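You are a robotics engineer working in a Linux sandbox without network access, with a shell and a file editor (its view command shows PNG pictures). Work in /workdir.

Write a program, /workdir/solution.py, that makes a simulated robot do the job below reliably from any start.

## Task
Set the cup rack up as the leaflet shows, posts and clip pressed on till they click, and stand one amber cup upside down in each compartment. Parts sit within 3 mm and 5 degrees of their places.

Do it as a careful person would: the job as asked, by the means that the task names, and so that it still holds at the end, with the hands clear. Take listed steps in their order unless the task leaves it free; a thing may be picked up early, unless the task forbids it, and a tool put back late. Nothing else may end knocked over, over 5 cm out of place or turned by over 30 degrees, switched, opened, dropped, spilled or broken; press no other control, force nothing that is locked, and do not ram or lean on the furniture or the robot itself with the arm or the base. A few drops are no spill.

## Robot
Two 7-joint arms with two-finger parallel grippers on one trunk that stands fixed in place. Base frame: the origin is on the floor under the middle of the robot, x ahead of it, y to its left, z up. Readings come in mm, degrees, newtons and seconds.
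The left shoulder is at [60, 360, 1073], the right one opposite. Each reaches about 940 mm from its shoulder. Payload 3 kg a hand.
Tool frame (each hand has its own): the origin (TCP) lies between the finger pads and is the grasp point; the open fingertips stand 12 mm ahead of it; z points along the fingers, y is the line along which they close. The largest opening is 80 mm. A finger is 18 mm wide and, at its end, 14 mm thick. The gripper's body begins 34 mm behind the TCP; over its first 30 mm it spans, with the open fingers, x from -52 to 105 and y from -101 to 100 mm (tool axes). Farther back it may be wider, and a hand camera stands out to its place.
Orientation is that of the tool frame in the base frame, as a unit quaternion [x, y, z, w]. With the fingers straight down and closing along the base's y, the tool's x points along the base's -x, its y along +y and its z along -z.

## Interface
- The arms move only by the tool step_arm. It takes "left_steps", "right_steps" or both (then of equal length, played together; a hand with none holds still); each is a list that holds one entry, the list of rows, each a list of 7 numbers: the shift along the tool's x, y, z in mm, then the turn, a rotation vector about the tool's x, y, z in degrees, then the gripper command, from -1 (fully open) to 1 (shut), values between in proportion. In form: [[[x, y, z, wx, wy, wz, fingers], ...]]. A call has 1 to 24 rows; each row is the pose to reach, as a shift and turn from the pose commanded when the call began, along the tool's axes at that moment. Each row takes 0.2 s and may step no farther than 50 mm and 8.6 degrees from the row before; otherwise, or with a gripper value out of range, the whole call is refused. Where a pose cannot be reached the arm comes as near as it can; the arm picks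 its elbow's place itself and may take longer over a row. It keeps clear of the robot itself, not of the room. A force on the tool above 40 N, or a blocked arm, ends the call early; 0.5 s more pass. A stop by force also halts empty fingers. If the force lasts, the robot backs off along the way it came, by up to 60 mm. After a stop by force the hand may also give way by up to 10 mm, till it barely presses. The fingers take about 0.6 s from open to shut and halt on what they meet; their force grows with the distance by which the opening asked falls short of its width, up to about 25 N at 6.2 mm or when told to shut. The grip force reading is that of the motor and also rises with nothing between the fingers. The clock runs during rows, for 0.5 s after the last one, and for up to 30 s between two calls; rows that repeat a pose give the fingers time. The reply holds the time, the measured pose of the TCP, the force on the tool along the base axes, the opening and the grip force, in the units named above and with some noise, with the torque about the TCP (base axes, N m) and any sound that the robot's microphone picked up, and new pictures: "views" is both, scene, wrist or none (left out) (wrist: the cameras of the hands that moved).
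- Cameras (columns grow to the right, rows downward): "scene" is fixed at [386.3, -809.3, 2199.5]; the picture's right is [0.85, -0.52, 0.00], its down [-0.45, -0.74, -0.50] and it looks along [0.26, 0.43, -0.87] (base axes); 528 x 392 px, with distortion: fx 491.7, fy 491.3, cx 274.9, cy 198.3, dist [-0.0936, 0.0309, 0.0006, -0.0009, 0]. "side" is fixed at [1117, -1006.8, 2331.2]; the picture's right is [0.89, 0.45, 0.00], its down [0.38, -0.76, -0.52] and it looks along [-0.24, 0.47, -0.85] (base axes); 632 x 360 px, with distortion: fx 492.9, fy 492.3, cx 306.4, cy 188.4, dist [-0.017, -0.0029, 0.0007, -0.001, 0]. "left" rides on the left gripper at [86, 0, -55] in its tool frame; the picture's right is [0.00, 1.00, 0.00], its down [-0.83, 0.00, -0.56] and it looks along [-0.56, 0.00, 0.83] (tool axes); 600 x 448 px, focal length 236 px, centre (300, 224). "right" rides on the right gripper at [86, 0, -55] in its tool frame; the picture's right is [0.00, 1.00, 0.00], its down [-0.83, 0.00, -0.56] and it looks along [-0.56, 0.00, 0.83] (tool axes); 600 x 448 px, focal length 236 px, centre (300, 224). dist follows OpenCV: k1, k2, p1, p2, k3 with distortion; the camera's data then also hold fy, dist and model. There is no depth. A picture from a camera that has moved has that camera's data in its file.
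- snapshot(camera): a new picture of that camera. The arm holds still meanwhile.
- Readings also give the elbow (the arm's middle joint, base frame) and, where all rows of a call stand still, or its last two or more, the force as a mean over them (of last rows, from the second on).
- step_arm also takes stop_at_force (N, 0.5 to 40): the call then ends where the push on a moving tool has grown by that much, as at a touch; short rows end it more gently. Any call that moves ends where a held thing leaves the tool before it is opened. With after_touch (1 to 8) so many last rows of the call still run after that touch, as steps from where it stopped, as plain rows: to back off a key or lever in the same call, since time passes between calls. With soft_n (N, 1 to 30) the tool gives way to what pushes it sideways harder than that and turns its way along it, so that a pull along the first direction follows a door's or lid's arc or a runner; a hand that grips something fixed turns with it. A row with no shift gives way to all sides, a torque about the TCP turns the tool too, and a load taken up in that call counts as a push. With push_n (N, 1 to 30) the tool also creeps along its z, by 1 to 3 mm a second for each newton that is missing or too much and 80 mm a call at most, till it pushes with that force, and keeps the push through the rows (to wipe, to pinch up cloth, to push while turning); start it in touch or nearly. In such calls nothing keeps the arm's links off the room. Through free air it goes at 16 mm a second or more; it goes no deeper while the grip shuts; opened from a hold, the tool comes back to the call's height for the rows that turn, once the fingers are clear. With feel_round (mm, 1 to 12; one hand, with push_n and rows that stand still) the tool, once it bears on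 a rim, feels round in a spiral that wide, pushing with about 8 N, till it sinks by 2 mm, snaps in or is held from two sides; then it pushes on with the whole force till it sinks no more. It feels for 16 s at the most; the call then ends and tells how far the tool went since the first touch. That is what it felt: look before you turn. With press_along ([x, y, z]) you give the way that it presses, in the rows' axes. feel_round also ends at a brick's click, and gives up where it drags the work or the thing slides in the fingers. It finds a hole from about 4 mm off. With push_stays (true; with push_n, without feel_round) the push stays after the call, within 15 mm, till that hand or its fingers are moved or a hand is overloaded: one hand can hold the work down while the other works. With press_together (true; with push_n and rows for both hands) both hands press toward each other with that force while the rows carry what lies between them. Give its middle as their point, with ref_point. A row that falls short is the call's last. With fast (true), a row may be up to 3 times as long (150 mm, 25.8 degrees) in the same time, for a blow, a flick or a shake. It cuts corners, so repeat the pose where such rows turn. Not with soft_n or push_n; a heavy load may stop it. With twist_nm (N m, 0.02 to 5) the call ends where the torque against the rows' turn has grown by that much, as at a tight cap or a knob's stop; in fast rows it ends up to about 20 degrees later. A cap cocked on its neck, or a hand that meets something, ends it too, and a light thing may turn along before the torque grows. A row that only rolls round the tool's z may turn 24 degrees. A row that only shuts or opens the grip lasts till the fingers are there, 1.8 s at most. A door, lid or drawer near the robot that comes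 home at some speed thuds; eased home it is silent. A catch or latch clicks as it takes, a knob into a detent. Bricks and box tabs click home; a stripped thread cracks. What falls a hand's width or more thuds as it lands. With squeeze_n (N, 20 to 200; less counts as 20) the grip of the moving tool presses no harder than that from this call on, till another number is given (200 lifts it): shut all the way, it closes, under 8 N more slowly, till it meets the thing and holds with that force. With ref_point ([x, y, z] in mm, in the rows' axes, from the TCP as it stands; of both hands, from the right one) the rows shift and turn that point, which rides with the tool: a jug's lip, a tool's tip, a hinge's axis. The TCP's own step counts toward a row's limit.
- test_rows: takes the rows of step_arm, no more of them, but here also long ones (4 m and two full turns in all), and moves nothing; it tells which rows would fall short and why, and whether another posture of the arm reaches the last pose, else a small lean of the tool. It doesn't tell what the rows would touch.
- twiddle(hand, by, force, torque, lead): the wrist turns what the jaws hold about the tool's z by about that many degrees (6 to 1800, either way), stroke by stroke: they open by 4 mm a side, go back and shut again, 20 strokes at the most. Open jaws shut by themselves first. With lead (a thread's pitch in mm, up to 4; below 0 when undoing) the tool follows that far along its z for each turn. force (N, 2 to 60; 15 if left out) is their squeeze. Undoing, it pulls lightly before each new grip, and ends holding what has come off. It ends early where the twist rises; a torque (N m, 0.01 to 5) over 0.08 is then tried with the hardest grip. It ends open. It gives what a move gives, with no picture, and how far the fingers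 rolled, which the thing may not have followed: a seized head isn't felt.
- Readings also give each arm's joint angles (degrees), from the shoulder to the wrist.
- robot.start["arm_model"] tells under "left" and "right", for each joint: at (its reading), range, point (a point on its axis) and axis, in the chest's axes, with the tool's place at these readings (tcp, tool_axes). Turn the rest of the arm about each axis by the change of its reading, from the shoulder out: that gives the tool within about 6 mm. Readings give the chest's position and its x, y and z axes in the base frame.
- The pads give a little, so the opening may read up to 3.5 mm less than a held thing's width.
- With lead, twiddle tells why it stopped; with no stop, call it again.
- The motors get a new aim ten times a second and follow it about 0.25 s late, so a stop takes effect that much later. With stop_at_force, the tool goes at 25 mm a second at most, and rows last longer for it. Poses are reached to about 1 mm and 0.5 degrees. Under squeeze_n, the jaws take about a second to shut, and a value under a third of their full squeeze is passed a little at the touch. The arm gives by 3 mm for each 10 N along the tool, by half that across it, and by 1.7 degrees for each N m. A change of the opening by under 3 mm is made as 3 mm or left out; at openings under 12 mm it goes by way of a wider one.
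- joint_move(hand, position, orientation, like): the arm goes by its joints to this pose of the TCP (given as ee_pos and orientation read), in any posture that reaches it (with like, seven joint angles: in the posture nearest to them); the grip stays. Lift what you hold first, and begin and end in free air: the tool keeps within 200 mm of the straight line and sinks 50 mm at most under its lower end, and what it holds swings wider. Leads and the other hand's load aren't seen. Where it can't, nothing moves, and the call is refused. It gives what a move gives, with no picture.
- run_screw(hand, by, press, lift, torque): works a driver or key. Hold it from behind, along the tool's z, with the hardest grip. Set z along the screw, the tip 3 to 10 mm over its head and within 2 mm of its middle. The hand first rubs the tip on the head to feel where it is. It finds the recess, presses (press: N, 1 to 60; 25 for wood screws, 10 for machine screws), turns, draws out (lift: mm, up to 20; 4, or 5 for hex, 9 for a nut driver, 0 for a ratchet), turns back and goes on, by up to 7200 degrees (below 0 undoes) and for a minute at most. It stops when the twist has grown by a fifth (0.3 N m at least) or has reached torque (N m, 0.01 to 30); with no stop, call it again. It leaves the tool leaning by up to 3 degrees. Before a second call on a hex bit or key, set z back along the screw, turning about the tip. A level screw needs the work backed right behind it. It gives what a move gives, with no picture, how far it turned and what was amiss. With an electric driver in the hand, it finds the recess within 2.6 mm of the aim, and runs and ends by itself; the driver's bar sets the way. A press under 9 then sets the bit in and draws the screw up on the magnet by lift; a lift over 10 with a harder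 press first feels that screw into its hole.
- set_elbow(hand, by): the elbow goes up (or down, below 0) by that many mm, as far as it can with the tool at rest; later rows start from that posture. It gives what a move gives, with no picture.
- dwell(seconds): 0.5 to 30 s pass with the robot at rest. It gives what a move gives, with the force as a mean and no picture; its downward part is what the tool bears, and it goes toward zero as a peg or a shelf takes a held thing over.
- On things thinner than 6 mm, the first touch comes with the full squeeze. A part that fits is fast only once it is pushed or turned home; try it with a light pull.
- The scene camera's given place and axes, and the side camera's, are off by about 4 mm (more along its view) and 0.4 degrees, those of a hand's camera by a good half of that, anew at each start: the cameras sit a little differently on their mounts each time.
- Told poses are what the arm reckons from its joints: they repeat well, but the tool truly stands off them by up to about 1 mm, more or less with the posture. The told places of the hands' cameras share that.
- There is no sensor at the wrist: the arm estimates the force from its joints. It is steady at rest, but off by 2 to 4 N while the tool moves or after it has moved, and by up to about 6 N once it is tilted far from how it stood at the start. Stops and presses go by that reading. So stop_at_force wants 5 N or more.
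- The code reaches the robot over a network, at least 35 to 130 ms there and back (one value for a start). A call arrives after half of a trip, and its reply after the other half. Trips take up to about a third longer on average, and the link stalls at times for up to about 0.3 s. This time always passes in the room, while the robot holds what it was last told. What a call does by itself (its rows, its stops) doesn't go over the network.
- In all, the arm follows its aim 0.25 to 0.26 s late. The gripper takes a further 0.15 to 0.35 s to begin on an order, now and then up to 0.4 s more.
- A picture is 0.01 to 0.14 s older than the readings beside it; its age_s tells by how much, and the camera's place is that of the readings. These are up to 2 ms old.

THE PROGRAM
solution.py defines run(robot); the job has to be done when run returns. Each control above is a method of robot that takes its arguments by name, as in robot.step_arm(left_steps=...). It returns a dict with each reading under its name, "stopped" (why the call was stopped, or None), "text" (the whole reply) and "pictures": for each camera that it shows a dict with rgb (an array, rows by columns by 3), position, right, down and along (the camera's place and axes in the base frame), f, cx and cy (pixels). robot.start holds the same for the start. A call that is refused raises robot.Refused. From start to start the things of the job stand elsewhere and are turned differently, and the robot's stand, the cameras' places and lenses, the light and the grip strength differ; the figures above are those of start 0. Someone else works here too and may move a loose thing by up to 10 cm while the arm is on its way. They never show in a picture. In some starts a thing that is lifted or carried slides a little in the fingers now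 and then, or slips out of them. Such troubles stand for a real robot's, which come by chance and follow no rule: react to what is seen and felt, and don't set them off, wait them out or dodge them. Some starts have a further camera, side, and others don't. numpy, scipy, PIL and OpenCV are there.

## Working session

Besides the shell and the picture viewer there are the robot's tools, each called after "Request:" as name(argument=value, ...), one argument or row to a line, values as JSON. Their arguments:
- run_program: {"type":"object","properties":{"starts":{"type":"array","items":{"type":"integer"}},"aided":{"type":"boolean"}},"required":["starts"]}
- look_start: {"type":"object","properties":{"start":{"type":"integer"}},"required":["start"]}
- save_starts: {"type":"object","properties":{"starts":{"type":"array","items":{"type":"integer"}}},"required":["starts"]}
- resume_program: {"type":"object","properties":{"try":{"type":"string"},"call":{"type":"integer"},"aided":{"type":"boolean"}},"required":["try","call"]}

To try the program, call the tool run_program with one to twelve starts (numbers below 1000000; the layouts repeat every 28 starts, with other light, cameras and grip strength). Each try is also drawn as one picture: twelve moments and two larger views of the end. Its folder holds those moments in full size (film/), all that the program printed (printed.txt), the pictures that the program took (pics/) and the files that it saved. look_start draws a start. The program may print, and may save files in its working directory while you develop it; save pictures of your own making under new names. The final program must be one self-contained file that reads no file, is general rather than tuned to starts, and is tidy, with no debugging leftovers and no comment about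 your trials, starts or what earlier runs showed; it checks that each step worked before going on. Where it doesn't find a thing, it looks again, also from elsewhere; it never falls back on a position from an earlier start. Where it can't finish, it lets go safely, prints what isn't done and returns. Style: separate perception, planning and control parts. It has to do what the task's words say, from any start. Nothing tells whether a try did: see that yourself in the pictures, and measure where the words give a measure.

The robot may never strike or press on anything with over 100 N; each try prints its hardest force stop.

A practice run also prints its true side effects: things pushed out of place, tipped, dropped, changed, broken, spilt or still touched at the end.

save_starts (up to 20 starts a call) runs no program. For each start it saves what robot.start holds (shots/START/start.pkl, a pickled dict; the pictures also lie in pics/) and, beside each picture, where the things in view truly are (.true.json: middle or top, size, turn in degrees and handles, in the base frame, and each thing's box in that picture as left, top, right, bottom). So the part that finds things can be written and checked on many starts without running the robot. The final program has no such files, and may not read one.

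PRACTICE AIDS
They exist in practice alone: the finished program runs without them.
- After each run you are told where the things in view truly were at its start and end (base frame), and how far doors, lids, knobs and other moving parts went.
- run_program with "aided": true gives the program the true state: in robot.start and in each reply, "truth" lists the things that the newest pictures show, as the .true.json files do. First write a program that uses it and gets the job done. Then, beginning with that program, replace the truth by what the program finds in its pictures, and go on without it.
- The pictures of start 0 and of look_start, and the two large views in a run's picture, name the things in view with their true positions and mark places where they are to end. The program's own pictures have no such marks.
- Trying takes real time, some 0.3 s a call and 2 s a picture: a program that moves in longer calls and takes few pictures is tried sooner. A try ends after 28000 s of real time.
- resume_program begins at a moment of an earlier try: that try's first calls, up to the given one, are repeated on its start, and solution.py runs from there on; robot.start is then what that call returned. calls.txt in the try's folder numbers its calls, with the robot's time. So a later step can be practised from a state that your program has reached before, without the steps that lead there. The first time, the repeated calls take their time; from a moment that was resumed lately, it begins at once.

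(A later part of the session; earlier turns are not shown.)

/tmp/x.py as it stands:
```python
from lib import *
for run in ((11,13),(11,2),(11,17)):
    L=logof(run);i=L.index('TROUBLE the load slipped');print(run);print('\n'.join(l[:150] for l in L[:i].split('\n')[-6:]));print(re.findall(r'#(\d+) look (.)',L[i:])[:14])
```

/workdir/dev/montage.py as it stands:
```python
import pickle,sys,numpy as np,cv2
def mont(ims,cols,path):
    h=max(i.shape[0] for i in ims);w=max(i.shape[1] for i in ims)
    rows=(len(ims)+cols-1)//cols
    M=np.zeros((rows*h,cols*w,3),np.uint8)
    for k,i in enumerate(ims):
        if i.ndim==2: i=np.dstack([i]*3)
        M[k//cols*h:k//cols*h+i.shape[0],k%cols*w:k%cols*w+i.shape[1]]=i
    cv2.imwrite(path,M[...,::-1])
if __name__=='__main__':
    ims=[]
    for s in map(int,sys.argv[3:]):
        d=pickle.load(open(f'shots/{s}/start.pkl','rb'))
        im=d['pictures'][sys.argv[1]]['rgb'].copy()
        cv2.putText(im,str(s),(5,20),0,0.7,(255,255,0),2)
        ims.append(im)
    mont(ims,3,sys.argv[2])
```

```bash
cd /workdir/dev; ls; wc -l src/*.py; cat x.py; cat lib.py
```

```text
a.png
b.png
base.py
build.sh
devlog.py
drop.py
e1.py
e2.py
e3.py
e4.py
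e5.py
ed.py
geo.py
lg.sh
lib.py
m1.png
mock.py
montage.py
old
q.py
score.py
src
t1.py
t2.py
t3.py
t4.py
t5.py
t6.py
t7.py
t8.py
t9.py
v.py
x.py
   174 src/10_geometry.py
   162 src/20_shapes.py
   135 src/25_world.py
   246 src/30_vision.py
   111 src/40_finding.py
   149 src/42_strays.py
   145 src/45_tracking.py
   314 src/60_planning.py
   148 src/65_handover.py
   112 src/70_arms.py
   348 src/80_skills.py
   116 src/90_job.py
  2160 total
from lib import *
import lib
_c=confirmed
def cf(*a): lib.last=a[3];return _c(*a)
lib.confirmed=cf
def tr(vs,p): return min([(round(np.linalg.norm(t['centre']-p.middle)),t['tilt']) for v in vs for t in v.d['truth'] if t['name']==p.shape.name] or [None])
def test(run,ns,f,pick):
    vs=[rv(run,n) for n in ns];W=world_of(vs[0]);p=pick(W)
    if f is not track_resting: track_together(W,*vs,W.rack)
    t=time.time();ok=f(W,vs,p);return f'{run[1]}/{ns[0]} {"ok" if ok else "NO"} {tr(vs,p)} t{tilt_of(p.pose):.0f} s{lib.last.support:.2f} {time.time()-t:.0f}s'
held=lambda W:[p for p in W.parts if isinstance(p.carrier,Hand)][0]
print(*[test((15,s),(n,n+1),track_held,held) for s,n in((36,64),(36,67),(36,70),(36,109),(37,62),(37,92),(40,77),(40,107))],sep=' | ')
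print(*[test((15,s),(n,n+1),track_seated,lambda W:[p for p in W.parts if p.seat is SEATS[1]][0]) for s,n in((36,114),(40,111))],sep=' | ')
print(*[test((15,s),(n,),track_resting,lambda W:min(W.loose(LONG_DIVIDER),key=lambda p:p.pose[0,3])) for s,n in((37,56),(40,71))],sep=' | ')
o=[]
for run in [(11,s) for s in (3,8,9,10,12,13,17)]:
    for tag,W,vs,p in held_pairs([run],'divider'): track_held(W,vs,p);o.append((tr(vs,p) or [-1])[0])
print(o)
import glob,sys,pickle,json,time
for f in sorted(glob.glob('/workdir/dev/src/*.py')): exec(compile(open(f).read(),f,'exec'))
from montage import mont
def shot(s,side):
    d=pickle.load(open(f'/workdir/shots/{s}/start.pkl','rb'))
    hands={h:(pose(d[h+'_ee_pos'],Rotation.from_quat(d[h+'_orientation']).as_matrix()),d[h+'_finger_gap']) for h in('left','right')}
    return View(d['pictures'][side],side,hands)
def truth(s): return json.load(open(f'/workdir/shots/{s}/pics/000_scene.true.json'))['things']
def draw(view,items,sc=2,crop=None,others=(),label=None):
    im=cv2.resize(view.raw,None,fx=sc,fy=sc,interpolation=cv2.INTER_CUBIC)
    cols=[(0,255,255),(255,0,255),(255,255,0),(0,255,0)]
    for k,(sh,pl) in enumerate(items):
        eye=apply(inverse(pl),view.eye);o=sh.outline(eye);o=o[~hidden_by(sh.solids,eye,o[:,:3],-0.25-0.012*sh.width)]
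        P=apply(pl,o[:,:3])
        if sh.name!='pads': P=P[view.sees(P,others)]
        for u in (view.project(P)+.5)*sc-.5: cv2.circle(im,(int(u[0]*16),int(u[1]*16)),12,cols[k%4],-1,cv2.LINE_AA,4)
    if crop is not None:
        c=view.project(np.array(crop[0],float))*sc;w,h=crop[1:]
        im=cv2.getRectSubPix(im,(w,h),(float(round(c[0])),float(round(c[1]))))
    im=im[::-1,::-1].copy()
    if label: cv2.putText(im,str(label),(3,14),0,0.5,(255,255,0),1)
    return im
np.set_printoptions(precision=2,suppress=True,linewidth=170)
def oldview(path,gap=80):
    p=json.load(open(path[:-4]+'.json'));p['rgb']=cv2.imread(path)[...,::-1].copy();side=path.split('_')[-1][:-4]
    v0=shot(0,side);rel=inverse(v0.tool)@v0.told
    cam=pose(p['position'],Rotation.from_matrix(np.array([p[k] for k in('right','down','along')]).T).as_matrix())
    return View(p,side,{side:(cam@inverse(rel),gap)})
def resid(sg,x,reach=3):
    rise,pk,sl=sg.profiles(x,reach)
    bend = np.minimum(rise[:, :-2] - 2 * rise[:, 1:-1] + rise[:, 2:], -1e-6)
    fr = np.clip(0.5 * (rise[:, :-2] - rise[:, 2:]) / bend, -0.5, 0.5)
    found = (np.arange(1, rise.shape[1] - 1) + fr) * .5 - reach
    w=pk[:,1:-1]*np.exp(-.5*(found/1.5)**2);b=w.argmax(1);r=np.arange(len(b))
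    return found[r,b],w[r,b]
SH={s.name:s for s in (RACK,TRAY,POST,CLIP,CUP,*DIVIDERS)}
def rdir(run): return glob.glob(f'/workdir/runs/{run:03d}_*')[0] if isinstance(run,int) else f'/workdir/runs/{run[0]:03d}_start{run[1]}'
def rv(run,n):
    d=pickle.load(open(f'{rdir(run)}/views/{n:03d}.pkl','rb'))
    T=d['told'];p=dict(rgb=cv2.imdecode(d['raw'],1),position=T[:3,3],right=T[:3,0],down=T[:3,1],along=T[:3,2],f=d['f'],cx=300,cy=224)
    v=View(p,d['side'],d['hands'],d['mount'],d['gains']);v.things=[(SH[a],b) for a,b in d['things']];v.n=n;v.d=d;return v
def orth(v,O,A,B,ar,br,s,grid=10,label=None):
    a=np.arange(ar[0],ar[1],1/s);b=np.arange(br[1],br[0],-1/s)
    X=np.array(O)+a[None,:,None]*np.array(A)+b[:,None,None]*np.array(B)
    uv=v.project(X).astype(np.float32)
    im=cv2.remap(v.raw,uv[...,0],uv[...,1],cv2.INTER_CUBIC);ov=im.copy()
    if grid:
        for g in range(int(np.ceil(ar[0]/grid))*grid,int(ar[1]),grid):
            x=int(round((g-ar[0])*s));cv2.line(ov,(x,0),(x,9999),(0,255,255),1);cv2.putText(im,str(g),(x+1,10),0,0.35,(255,0,255),1)
        for g in range(int(np.ceil(br[0]/grid))*grid,int(br[1]),grid):
            y=int(round((br[1]-g)*s));cv2.line(ov,(0,y),(9999,y),(0,255,255),1);cv2.putText(im,str(g),(1,y-1),0,0.35,(255,0,255),1)
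        im=cv2.addWeighted(im,0.8,ov,0.2,0)
    if label is not None: cv2.putText(im,str(label),(3,im.shape[0]-4),0,0.45,(255,255,0),1)
    return im
def facing(v,O,ar,br,s,grid=10):
    d=unit((np.array(O)-v.eye)*[1,1,0]);return orth(v,O,np.cross(d,UP),UP,ar,br,s,grid,getattr(v,'n',''))
def anchored(v,ref,members=None):
    """move the view's camera so that the rack it sees lies at ref"""
    r0=v.things[0][1];mem=members or alone(RACK)
    P,f=fit_pose([v],mem,r0,(4,4,3,.5,.5,2),(4,4,0,0,0,1.5),v.things[1:])
    M=ref@inverse(P);v.camera=M@v.camera;v.hands={k:(M@t,g) for k,(t,g) in v.hands.items()};v.tool=M@v.tool
    v.things=[(s,ref@inverse(r0)@p) for s,p in v.things];v.sup=f.support;return v
def parfit(views,make,x0,place,sig,its=8,skip=None,tols=(2.5,2,1.5,1.2,1,.8,.7,.6)):
    """make(x)->Shape ; place(x,view)->pose"""
    x=np.array(x0,float);sig=np.array(sig,float)
    for it,tol in zip(range(its),tols):
        J=[];R=[];W=[]
        for v in views:
            sh=make(x);pl=place(x,v);eye=apply(inverse(pl),v.eye);o=sh.outline(eye)
            ok=~hidden_by(sh.solids,eye,o[:,:3],-0.25-0.012*sh.width)
            ok&=v.sees(apply(pl,o[:,:3]),[(s,p) for s,p in v.things if np.linalg.norm(p[:3,3]-pl[:3,3])>12 or s.name!=sh.name])
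            px=v.project(apply(pl,o[:,:3]));al=unit(v.project(apply(pl,o[:,:3]+.1*o[:,3:6]))-px);ac=al[:,::-1]*[-1,1]
            j=np.zeros((len(o),len(x)))
            for k in range(len(x)):
                x2=x.copy();x2[k]+=1e-3;p2=place(x2,v);o2=make(x2).outline(apply(inverse(p2),v.eye))
                if len(o2)==len(o): j[:,k]=((v.project(apply(p2,o2[:,:3]))-px)*ac).sum(1)/1e-3
            offs=np.arange(-7,7.01,.25);sp=px[:,None]+offs[:,None]*ac[:,None]
            c=sum(sample(v.rgb,sp+t*al[:,None]) for t in(-1,0,1))/3
            rise=np.linalg.norm(c[:,4:]-c[:,:-4],axis=2);of=offs[2:-2]
            st=rise**2/(rise**2+(5+.06*c[:,2:-2].mean(2))**2)*(rise>=maximum_filter1d(rise,11,axis=1))
            w=st*np.exp(-.5*(of/tol)**2);b=w.argmax(1);r=np.arange(len(b))
            J.append(j[ok]);R.append(of[b][ok]);W.append(w[r,b][ok])
        J=np.vstack(J);R=np.concatenate(R);W=np.concatenate(W)
        N=(J.T*W)@J+np.diag(sig**-2.);x=x+np.linalg.solve(N,(J.T*W)@R-(x-x0)/sig**2)
    return x,W.mean(),len(W),np.sqrt(np.diag(np.linalg.inv(N)))
def fixline(a,b,n):
    a,b=np.array(a,float),np.array(b,float);s=(np.arange(n)[:,None]+.5)/n
    return np.c_[a+s*(b-a),np.tile([*unit(b-a),0,0,0],(n,1))]
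def show(run,ns,cols=2,sc=1,overlay=True,path='/tmp/a.png'):
    ims=[]
    for n in ns:
        v=rv(*n) if isinstance(n,tuple) else rv(run,n);ims.append(draw(v,v.things if overlay else [],sc,label=n))
    mont(ims,cols,path)
import re
def logof(run): return open(f'{rdir(run)}/log.txt').read()
class Hand:
    def __init__(s,side,pose): s.side,s.pose=side,pose
def world_of(v):
    W=World(level=v.d['level']);C={None:None,**{h:Hand(h,v.hands[h][0]) for h in v.hands}}
    for (sh,P),(c,seat) in zip(v.things,v.d['tags']):
        t=Thing(sh,P)
        if sh in(RACK,TRAY): setattr(W,sh.name,t);C[sh.name]=t
        else: t.put(P,C[c],next((x for x in SEATS if x.name==seat),None));W.parts.append(t)
    return W
def held_pairs(runs,word):
    for run in runs:
        for blk in logof(run).split('\n== ')[1:]:
            name=blk.split('\n')[0];m=re.search(r'#(\d+) look . insert/both',blk)
            if name.endswith(word) and m:
                vs=[rv(run,int(m[1])+k) for k in(0,1)];W=world_of(vs[0])
                if track_together(W,*vs,W.rack): yield (run[1],int(m[1]),name),W,vs,[p for p in W.parts if isinstance(p.carrier,Hand)][0]
```

```bash
cd /workdir/dev; cat src/45_tracking.py
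```

```text
# ======================================================================================
# Perception: keeping what is known up to date
# ======================================================================================

LEAST_SUPPORT = 0.17


def confirmed(views, shape, place, fit, others, least_colour=0.4):
    """Whether both the edges and the colour of a shape are seen where a fit has put it."""
    share, seen = colour_share(views, shape, place, others)
    return fit.support > LEAST_SUPPORT and seen > 0.1 and share > least_colour


def sight_carrier(world, views, carrier, least_colour):
    """Where the views show the rack or the tray, close to its known place; None if it is not there."""
    others = world.others(carrier, *world.load(carrier))
    guess = upright(*carrier.pose[:2, 3], world.level, yaw_of(carrier.pose))
    place, fit = fit_pose(views, world.members(carrier), guess, ON_LEVEL, (9, 9, 0, 0, 0, 3), others)
    return place if confirmed(views, carrier.shape, place, fit, world.others(carrier), least_colour) else None


def track_carrier(world, views, carrier, least_colour=0.4):
    place = sight_carrier(world, views, carrier, least_colour)
    if place is not None:
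        carrier.put(place)
    return place is not None


def find_carrier(world, views, carrier):
    """Looks for the rack or the tray all over the work area."""
    others = world.others(carrier, *world.load(carrier))
    place, fit = find_level_thing(views, world.members(carrier), world.level, others, carrier.pose)
    found = confirmed(views, carrier.shape, place, fit, others + placed_at(place, world.members(carrier)[1:]))
    if found:
        carrier.put(place)
    return found


def track_together(world, main, second, carrier):
    """Tracks a carrier in the main view, and moves the second view so that the two agree on it."""
    first, again = (sight_carrier(world, [view], carrier, 0.1) for view in (main, second))
    if first is None or again is None or apart(first, again)[0] > 7:
        return False
    carrier.put(first)
    second.displace(first @ inverse(again))
    return True


def align_views(world, views, near):
    """Moves the views so that they agree on the rack or the tray, whichever is nearer to a point."""
    carrier = min((world.rack, world.tray), key=lambda thing: np.linalg.norm(thing.middle - near))
    for view in views:
        seen = sight_carrier(world, [view], carrier, 0.1)
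        if seen is not None and apart(seen, carrier.pose)[0] < 7:
            view.displace(carrier.pose @ inverse(seen))


def likeliest(results):
    """The best (pose, fit) of some (likelihood, pose, fit)."""
    return max(results, key=lambda result: result[0] * result[2].support)[1:]


def refit_lengthwise(views, shape, place, fit, others):
    """A divider's long edges fit as well where it is shifted along itself, so such shifts are tried, too."""
    results = [(1.0, place, fit)]
    for guess in (place @ shift(y=y) for y in range(-80, 81, 20)):
        found = fit_pose(views, alone(shape), guess, (1, 8, 8, 5, 0.5, 0.5), (0, 11, 16, 9, 0, 0), others)
        results.append((0.82 * min(1, found[1].edges / max(fit.edges, 1)), *found))
    return likeliest(results)


def track_part(world, views, part, searches, pivot=None):
    """Updates a part's pose by the best of some searches (likelihood, spread, spans). Returns whether it is seen."""
    others = world.others(part)
    place, fit = likeliest([(likelihood, *fit_pose(views, alone(part.shape), part.pose, spread, spans, others, pivot))
                            for likelihood, spread, spans in searches])
    if part.shape in DIVIDERS:
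        place, fit = refit_lengthwise(views, part.shape, place, fit, others)
    seen = confirmed(views, part.shape, place, fit, others)
    if seen:
        part.put(place, part.carrier, part.seat)
    return seen


def track_resting(world, views, part):
    """A part at rest can have been shifted on the level."""
    spread, pivot = (2, 2, 0.5, 0.05, 0.05, 1), upright(*part.middle, yaw_of(part.pose))
    searches = [(1.0, spread, (5, 5, 0, 0, 0, 0)), (0.85, spread, (10, 14, 0, 0, 0, 0))]
    return track_part(world, views, part, searches, pivot)


def track_seated(world, views, part):
    return track_part(world, views, part, [(1.0, (3, 3, 1, 0.05, 0.05, 0.5), (5, 5, 0, 0, 0, 0)),
                                           (0.8, (3, 3, 3, 2, 2, 2), (8, 12, 10, 0, 0, 0))])


def track_held(world, views, part):
    """Between the pads, a part can slide along them and turn about their closing line."""
    slid, turned = (1.5, 0.8, 4, 0.1, 0.05, 0.1), (4, 1, 4, 1, 5, 1)
    searches = [(1.0, slid, (3, 0, 3, 0, 0, 0)), (0.95, slid, (14, 0, 14, 0, 0, 0)),
                (0.8 if part.shape.glossy else 0.92, turned, (3, 0, 3, 0, 4, 0)), (0.8, turned, (14, 0, 14, 0, 14, 0))]
    seen = track_part(world, views, part, searches, part.carrier.pose)
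    return seen and clearance(part.shape.solids, inverse(part.own)[None, :3, 3]) < 12


def track_passed(world, views, part):
    """A part that was picked up as it lay may also be the other way round."""
    others = world.others(part)
    place, fit = fit_free(views, part.shape, part.pose, others)
    seen = confirmed(views, part.shape, place, fit, others)
    if seen:
        part.put(nearest_like(part.shape, place, part.pose), part.carrier)
    return seen


def track_before_taking(world, views, thing):
    """Updates a thing and what carries it. Returns whether it is still there."""
    if thing.shape in (RACK, TRAY):
        return track_carrier(world, views, thing, least_colour=0.72)
    if thing.carrier:
        track_carrier(world, views, thing.carrier)
    return track_resting(world, views, thing)


def forget_missing(world, views):
    """Drops the loose parts whose places the views show well, but without them."""
    for part in list(world.parts):
        close = min(np.linalg.norm(view.eye - part.pose[:3, 3]) for view in views) < 430
        if close and not part.seat and colour_share(views, part.shape, part.pose, world.others(part))[1] > 0.4:
            if not track_resting(world, views, part):
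                world.parts.remove(part)


def find_standing_parts(world, views, shape):
    """Adds the parts of a shape that stand upright in the views and are not known yet."""
    if shape is CUP:
        for place in find_standing_cups(views, world.level, world.others()):
            world.add(CUP, place)
        return
    for own in world.free_stands(shape):
        part = Thing(shape, own, world.tray)
        if track_resting(world, views, part):
            world.add(shape, part.pose)
```

```bash
cd /workdir/dev; cat src/80_skills.py src/90_job.py
```

```text
# ======================================================================================
# Control: skills
# ======================================================================================

LOOKOUTS = {name: np.array([790.0, y, TABLE_HEIGHT + 30]) for name, y in (("left", 200), ("middle", -100), ("right", -400))}
SWINGS = ((-30, 30), (-10, 45), (-45, 10))
SAFE_HEIGHT = 165.0


class Worker:
    """The robot at the table, with what it knows of the things there."""

    def __init__(self, robot):
        self.arms, self.world = Arms(robot), World()
        self.setbacks, self.taken_at = 0, None

    @property
    def holder(self):
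        return next((arm for arm in self.arms.values() if self.world.load(arm)), None)

    # Moving about

    def route(self, arm, goal):
        load = self.world.load(arm)
        moving = [hand_corners(max(arm.gap, arm.opening))] + [apply(part.own, part.shape.skin[::4]) for part in load]
        obstacles = obstacle_points(self.world.others(*load))
        return plan_route(arm.side, arm.pose, goal, np.vstack(moving), obstacles, self.world.level)

    def park(self, arm):
        arm.move(*self.route(arm, parked(arm.side)), pace=40)

    def clear_way(self, arm, route):
        """Parks the other hand if it is in the way of a route."""
        if not arms_clear(arm.side, stations(arm.pose, route, 50), arm.other.pose):
            if arm.other.held_width:
                raise Trouble("the arms are in each other's way")
            self.park(arm.other)

    def unwind(self, arm):
        """Brings an arm whose joints near their ends back to an easy posture, high over the table."""
        high = shift(670, 280 * OUTWARD[arm.side], 1060) @ pointing(0)
        self.park(arm.other)
        with suppress(Trouble):
            arm.move(*self.route(arm, high))
        if arm.pose[2, 3] > self.world.level + 240:
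            arm.change_posture(high)

    def go(self, arm, goal):
        """Takes a hand to a pose over everything on the table."""
        if arm.wound and not self.holder:
            with suppress(Trouble):
                self.unwind(arm)
        route = self.route(arm, goal)
        self.clear_way(arm, route)
        arm.move(*route, pace=24 if arm.held_width else 40)

    def look_from(self, arm, tool):
        self.stand_by(arm, tool)
        return arm.look()

    def stand_by(self, arm, tool):
        """Takes a hand to a pose with its fingers, if they are empty, out of its camera's way."""
        opening = arm.opening if arm.held_width else WIDE_OPEN
        if max(apart(arm.pose, tool)) > 3 or opening != arm.opening:
            arm.opening = opening
            self.go(arm, tool)

    # Finding things

    def overviews(self, arm, near):
        tools = plan_overviews(arm.side, near, self.world.level, SWINGS[self.setbacks % len(SWINGS)])
        if not tools:
            raise Trouble(f"the {arm.side} hand gets no view")
        return [self.look_from(arm, tool) for tool in tools]

    def calibrate(self, arm, near):
        """Finds the rack with one hand's camera, and from it that camera's errors."""
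        views = self.overviews(arm, near)
        mount, gains = shift_of_mount(views) @ arm.mount, white_gains(views[0], self.world.level)
        for view in views:
            view.correct(mount, gains)
        rack, fit = find_level_thing(views, alone(RACK), self.world.level)
        if not confirmed(views, RACK, rack, fit, ()):
            raise Trouble("the rack is not in sight")
        error, rack = calibrate_mount(views, upright(*rack[:3, 3], yaw_of(rack)))
        arm.mount, arm.gains = error @ mount, gains
        return rack

    def survey(self):
        """Finds the rack, the cups, and the tray with the parts in its stands."""
        world, left, right = self.world, self.arms["left"], self.arms["right"]
        world.rack, world.parts = None, []
        rack = self.calibrate(right, LOOKOUTS["middle"])
        views = self.overviews(right, LOOKOUTS["right"])
        again = self.calibrate(left, rack[:3, 3] + 30 * UP)
        world.level, world.rack = (rack[2, 3] + again[2, 3]) / 2, Thing(RACK, again)
        find_standing_parts(world, views, CUP)
        views = self.overviews(left, LOOKOUTS["left"])
        tray, fit = find_level_thing(views, alone(TRAY) + TRAY_STANDS, world.level, world.others())
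        if not confirmed(views, TRAY, tray, fit, world.others()):
            raise Trouble("the tray is not in sight")
        world.tray = Thing(TRAY, tray)
        world.parts += [Thing(shape, own, world.tray) for shape, own in TRAY_STANDS]

    def review_carrier(self, arm, carrier):
        views = self.overviews(arm, carrier.pose[:3, 3] + 30 * UP)
        if not find_carrier(self.world, views, carrier):
            raise Trouble(f"the {carrier.shape.name} is not in sight")
        return views

    def review(self):
        """Looks over the table anew; with a part in the hand, only at the rack."""
        world, left, right = self.world, self.arms["left"], self.arms["right"]
        if self.holder:
            self.review_carrier(self.holder, world.rack)
            return
        all_views = []
        for arm, carrier in ((right, world.rack), (left, world.tray), (right, None)):
            views = self.review_carrier(arm, carrier) if carrier else self.overviews(arm, LOOKOUTS["right"])
            forget_missing(world, views)
            for shape in world.missing():
                find_standing_parts(world, views, shape)
            all_views += views
        for shape in world.missing():
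            while shape in world.missing() and self.seek(shape, all_views):
                pass

    def seek(self, shape, views):
        """Looks closely with both hands where the views hint at a part that lies about. Returns whether it is found."""
        world = self.world
        for hint in StraySearch(views, shape, world.level, world.others()).hints():
            near = shape.middle_at(hint)
            close = [self.look_from(arm, tool) for arm in self.arms.values()
                     for tool in plan_close_views(arm.side, near, world.level, SWINGS[self.setbacks % len(SWINGS)])]
            align_views(world, close, near)
            place = StraySearch(close, shape, world.level, world.others()).find(hint)
            if place is not None:
                world.add(shape, place)
                return True
        return False

    def back_off(self):
        """After a setback: raises the hands, with the fingers off everything but a part that they still hold."""
        self.setbacks += 1
        for arm in self.arms.values():
            load = self.world.load(arm)
            if load:
                arm.open(0.0)
            if load and arm.gap > 1.5:
                arm.held_width = arm.gap
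            elif not arm.opening:
                self.world.parts = [part for part in self.world.parts if part not in load]
                arm.open(arm.gap + 12)
        for arm in self.arms.from_above():
            height = self.world.level + SAFE_HEIGHT - arm.pose[2, 3]
            if height > 5:
                self.clear_way(arm, [shift(z=height) @ arm.pose])
                arm.rise(height, pace=12)

    def withdraw(self):
        self.back_off()
        for arm in self.arms.from_above():
            if not arm.held_width:
                self.park(arm)

    # Taking

    def lower_fingers(self, arm, tool, further=0.0):
        if arm.feel(backed_off(tool, 28), backed_off(tool, -further)) > further + 3:
            raise Trouble("the fingers met something on their way down")

    def take(self, transfer):
        """Shuts the fingers on a thing, after a last look from just above it."""
        arm, thing = self.arms[transfer.side], transfer.thing
        grasp = inverse(thing.pose) @ transfer.take
        arm.opening = transfer.grasp.opening
        self.clear_way(arm, [shift(z=80) @ transfer.take, shift(z=80) @ transfer.leave, transfer.leave])
        self.go(arm, backed_off(transfer.take, 50))
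        if not track_before_taking(self.world, [arm.look()], thing):
            raise Trouble(f"the {thing.shape.name} is not where it was")
        self.lower_fingers(arm, thing.pose @ grasp, further=4.0 * (tilt_of(thing.pose) > 45))
        arm.grip(transfer.grasp.width)
        self.taken_at = arm.pose if tilt_of(thing.pose) < 6 else None
        return arm

    def drag(self, arm, carrier, goal):
        """Slides the rack or the tray, which the hand has taken, over the table."""
        arm.move(goal @ inverse(self.world.levelled(carrier)) @ arm.pose, pace=8)
        carrier.put(goal)
        self.release(arm)
        if not track_carrier(self.world, [arm.look()], carrier):
            raise Trouble(f"the {carrier.shape.name} did not follow the hand")

    def push(self, carrier, target):
        plan = plan_push(self.world, carrier, target)
        if not plan:
            raise Trouble(f"there is no room to push the {carrier.shape.name}")
        arm, planned_for = self.arms[plan[0]], carrier.pose
        self.clear_way(arm, [*plan[1:], shift(z=90) @ plan[-1]])
        if not track_carrier(self.world, [self.look_from(arm, shift(z=70) @ plan[1])], carrier):
            raise Trouble(f"the {carrier.shape.name} is not where it was")
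        before, touch, after = (shift(*(carrier.pose - planned_for)[:2, 3]) @ tool for tool in plan[1:])
        self.lower_fingers(arm, before)
        arm.feel(after, force=25)
        carrier.put(shift(*(arm.pose - touch)[:2, 3]) @ carrier.pose)
        back = before @ inverse(touch) @ arm.pose
        arm.move(back, shift(z=90) @ back, pace=15)
        if not track_carrier(self.world, [arm.look()], carrier):
            raise Trouble(f"the {carrier.shape.name} did not follow the hand")

    def fetch(self, seats):
        transfer = plan_fetch(self.world, seats)
        if not transfer:
            raise Trouble(f"no {seats[0].shape.name} is in sight and within reach")
        part = transfer.thing
        try:
            arm = self.take(transfer)
        except Trouble:
            self.world.parts.remove(part)
            raise
        part.put(arm.pose @ turn(*transfer.grasp.skew) @ inverse(arm.pose) @ part.pose, arm)
        arm.rise(25, pace=6)

    def hand_over(self, handover):
        """Passes the held part to the other hand, unless a look shows that it lies otherwise than planned."""
        giver, taker = self.holder, self.holder.other
        part, = self.world.load(giver)
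        taker.opening = handover.grasp.opening
        self.park(taker)
        self.go(giver, handover.give)
        taker.move(*self.route(taker, handover.take @ shift(z=-150)), handover.take @ shift(z=-60))
        planned_for = part.pose
        try:
            if not track_passed(self.world, [giver.look(), taker.look()], part):
                raise Trouble(f"the {part.shape.name} is not seen in the hand")
            if apart(part.pose, planned_for)[1] < 12:
                tool = part.pose @ handover.grasp.tool
                if taker.feel(tool @ shift(z=-35), tool) > 3:
                    raise Trouble("the fingers met something on their way to the other hand")
                taker.grip(handover.grasp.width)
                part.put(part.pose, taker)
                self.taken_at = None
        finally:
            free = part.carrier.other
            free.open(max(free.opening, free.gap + 12))
            free.move(free.pose @ shift(z=-40), free.pose @ shift(z=-130), pace=15)

    def release(self, arm):
        arm.open(arm.gap + 11)
        arm.move(backed_off(arm.pose, 60), pace=15)

    def put_down(self):
        """Sets the held part down where its hand took it, or else on a free spot."""
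        arm = self.holder
        part, = self.world.load(arm)
        tool = plan_laying_down(self.world, arm.side, part) if self.taken_at is None else self.taken_at
        self.go(arm, shift(z=40) @ tool)
        arm.feel(shift(z=-4) @ tool)
        self.world.parts.remove(part)
        self.release(arm)

    # Seating

    def both_views(self, arm):
        views = [arm.look(), arm.other.look()]
        if not track_together(self.world, *views, self.world.rack):
            raise Trouble("the rack is not where it was")
        return views

    def insert(self, arm, part, seat):
        """Lines the held part up over its seat, as both cameras see it, and lowers it in."""
        overrun, slack = 4.0, seat.depth / 2 if part.shape in PUSH_FITS else 3.5
        for _ in range(4):
            if not track_held(self.world, self.both_views(arm), part):
                self.put_down()
                raise Trouble(f"the {part.shape.name} is not seen in the hand")
            tool = nearest_like(part.shape, self.world.goal(seat), part.pose) @ inverse(part.own)
            entry = shift(z=seat.depth) @ tool
            distance, angle = apart(arm.pose, shift(z=10) @ entry)
            if distance > 5 or angle > 3:
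                arm.move(shift(z=20) @ entry, shift(z=10) @ entry, pace=6)
            elif arm.feel(shift(z=14) @ entry, entry, shift(z=-overrun) @ tool) < overrun + slack:
                return
            else:
                arm.rise(entry[2, 3] + 10 - arm.pose[2, 3], pace=6)
        raise Trouble(f"the {part.shape.name} does not go in")

    def press(self, arm, clicks):
        """Presses straight down, harder and harder, till a new click is heard, and eases off again."""
        start, ordered = arm.pose[2, 3], 0.0
        while self.arms.clicks == clicks and arm.force[2] < 31 and start - arm.pose[2, 3] < 10 and ordered < 30:
            step = 6.0 if arm.force[2] < 12 else 2.5
            if arm.play([shift(z=-step * share) @ arm.pose for share in (0.3, 0.6, 1, 1)]):
                return
            ordered += step
        if ordered:
            arm.play([shift(z=ordered - (start - arm.pose[2, 3])) @ arm.pose] * 3)

    def press_home(self, part):
        """Presses with the fingertips on a part that sits in its place but has not clicked."""
        plan = plan_press(self.world, part)
        if not plan:
            raise Trouble(f"there is no room to press the {part.shape.name}")
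        arm, touch = self.arms[plan[0]], inverse(part.pose) @ plan[1]
        arm.opening, clicks = 0.0, self.arms.clicks
        self.go(arm, shift(z=45) @ part.pose @ touch)
        if not track_carrier(self.world, [arm.look()], self.world.rack):
            raise Trouble("the rack is not where it was")
        arm.feel(shift(z=15) @ part.pose @ touch, shift(z=-6) @ part.pose @ touch)
        self.press(arm, clicks)
        arm.rise(60, pace=15)
        part.clicked = self.arms.clicks > clicks
        if not part.clicked:
            raise Trouble("none was heard")

    def fill(self, seat, tool):
        """Brings the held part to its seat and checks that it sits there."""
        world, arm, watcher = self.world, self.holder, self.holder.other
        part, = world.load(arm)
        self.go(arm, shift(z=seat.depth + 10) @ tool)
        self.stand_by(watcher, plan_watch(world, watcher.side, watcher.pose, arm.pose, arm.gap, part.shape, part.pose))
        clicks = self.arms.clicks
        self.insert(arm, part, seat)
        if part.shape in PUSH_FITS:
            self.press(arm, clicks)
        part.clicked = part.shape in PUSH_FITS and self.arms.clicks > clicks
        part.put(nearest_like(part.shape, world.goal(seat), part.pose), world.rack, seat)
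        self.release(arm)
        sits = track_seated(world, self.both_views(arm), part) and seat.holds(part.own)
        if part.clicked:
            part.own = seat.place
        elif not sits:
            part.seat = None
            raise Trouble(f"the {part.shape.name} does not sit right")

    def inspect(self):
        """Checks from both sides that the cups still stand in the middles of their compartments."""
        world = self.world
        doubtful = [part for part in world.load(world.rack) if part.shape is CUP and part.seat]
        for arm in self.arms.values():
            if doubtful:
                views = self.review_carrier(arm, world.rack)
                doubtful = [cup for cup in doubtful
                            if not (track_resting(world, views, cup) and cup.seat.holds(cup.own, slack=0.6))]
        for cup in doubtful:
            cup.seat = None


# ======================================================================================
# The job
# ======================================================================================

RACK_WORKPLACE = (695.0, -122.0)
TRAY_WORK_DEPTH = 720.0
MOST_SETBACKS, MOST_TRIES = 6, 20


class Job:
    """Works through the leaflet, choosing each step from what is known of the table at that time."""

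    def __init__(self, robot):
        self.worker = Worker(robot)
        self.world = self.worker.world
        self.tries, self.setbacks = Counter(), Counter()
        self.homes, self.inspected = {}, False

    def worth_trying(self, words):
        return self.tries[words] < MOST_TRIES and self.setbacks[words] < MOST_SETBACKS

    def inspect(self):
        self.worker.inspect()
        self.inspected = not self.world.open_seats()

    def draw_near(self, transfer, goal):
        home = self.world.levelled(transfer.thing)
        arm = self.worker.take(transfer)
        self.homes.setdefault(transfer.thing, home)
        self.worker.drag(arm, transfer.thing, goal)

    def slide_back(self, carrier):
        home = pose(self.homes[carrier][:3, 3], self.world.levelled(carrier)[:3, :3])
        transfer = carrier.shape is TRAY and plan_drag(self.world, carrier, home)
        if transfer:
            self.worker.drag(self.worker.take(transfer), carrier, home)
        else:
            self.worker.push(carrier, home[:3, 3])

    def drawing_near(self, carrier):
        """The step, if one is needed, that slides the rack or the tray to where the hands reach all of it."""
        place = self.world.levelled(carrier)
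        if carrier.shape is RACK:
            goal = upright(*RACK_WORKPLACE, self.world.level)
        else:
            goal = place @ shift(min(0, TRAY_WORK_DEPTH - place[0, 3]) / place[0, 0])
        distance, angle = apart(place, goal)
        if (distance > 10 or angle > 4) and (transfer := plan_drag(self.world, carrier, goal)):
            yield f"drawing the {carrier.shape.name} near", partial(self.draw_near, transfer, goal)

    def sliding_back(self, carrier):
        if carrier in self.homes and apart(carrier.pose, self.homes[carrier])[0] > 22:
            yield f"sliding the {carrier.shape.name} back", partial(self.slide_back, carrier)

    def handling(self, arm, due):
        """The steps for a part that is in a hand."""
        worker, world = self.worker, self.world
        part, = world.load(arm)
        seats = [seat for seat in due if seat.shape is part.shape and not world.blocked(seat)]
        for seat in seats:
            if (tool := plan_delivery(world, arm.side, part, part.own, world.goal(seat))) is not None:
                yield seat.name, partial(worker.fill, seat, tool)
        useful = useful_grasps(world, part, [world.goal(seat) for seat in seats])
        if handover := plan_handover(world, part, arm.side, Grasp(inverse(part.own), arm.gap), useful):
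            yield seats[0].name, partial(worker.hand_over, handover)
        yield "putting the held part down", worker.put_down

    def steps(self):
        """The steps that are due, the most urgent first, as (words, action)."""
        worker, world = self.worker, self.world
        if not world.tray:
            yield "finding the rack and the tray", worker.survey
            return
        seats = world.open_seats()
        due = [seat for seat in seats if seat.shape is seats[0].shape and self.worth_trying(seat.name)]
        if worker.holder:
            yield from self.handling(worker.holder, due)
            return
        for part in world.parts:
            if part.seat and part.shape in PUSH_FITS and not part.clicked:
                yield f"the click of the {part.seat.name}", partial(worker.press_home, part)
        if due:
            yield from self.drawing_near(world.rack)
        yield from (self.drawing_near if due and due[0].shape in DIVIDERS else self.sliding_back)(world.tray)
        if due:
            yield due[0].name, partial(worker.fetch, due)
        if not seats and not self.inspected:
            yield "the last check of the cups", self.inspect
        yield from self.sliding_back(world.rack)

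    def attempt(self, words, action):
        self.tries[words] += 1
        try:
            action()
        except Trouble as trouble:
            print(f"{words}: {trouble}")
            self.setbacks[words] += 1
            return False
        return True

    def recover(self):
        self.worker.back_off()
        if self.world.tray:
            self.worker.review()

    def work(self):
        while step := next((step for step in self.steps() if self.worth_trying(step[0])), None):
            if not self.attempt(*step):
                any(self.attempt("looking again", self.recover) for _ in SWINGS)
        any(self.attempt("withdrawing the hands", self.worker.withdraw) for _ in range(MOST_SETBACKS))
        left = dict.fromkeys([words for words, _ in self.steps()] + [seat.name for seat in self.world.open_seats()])
        print("Not done: " + "; ".join(left) if left else "The rack is set up and filled.")


def run(robot):
    Job(robot).work()
```

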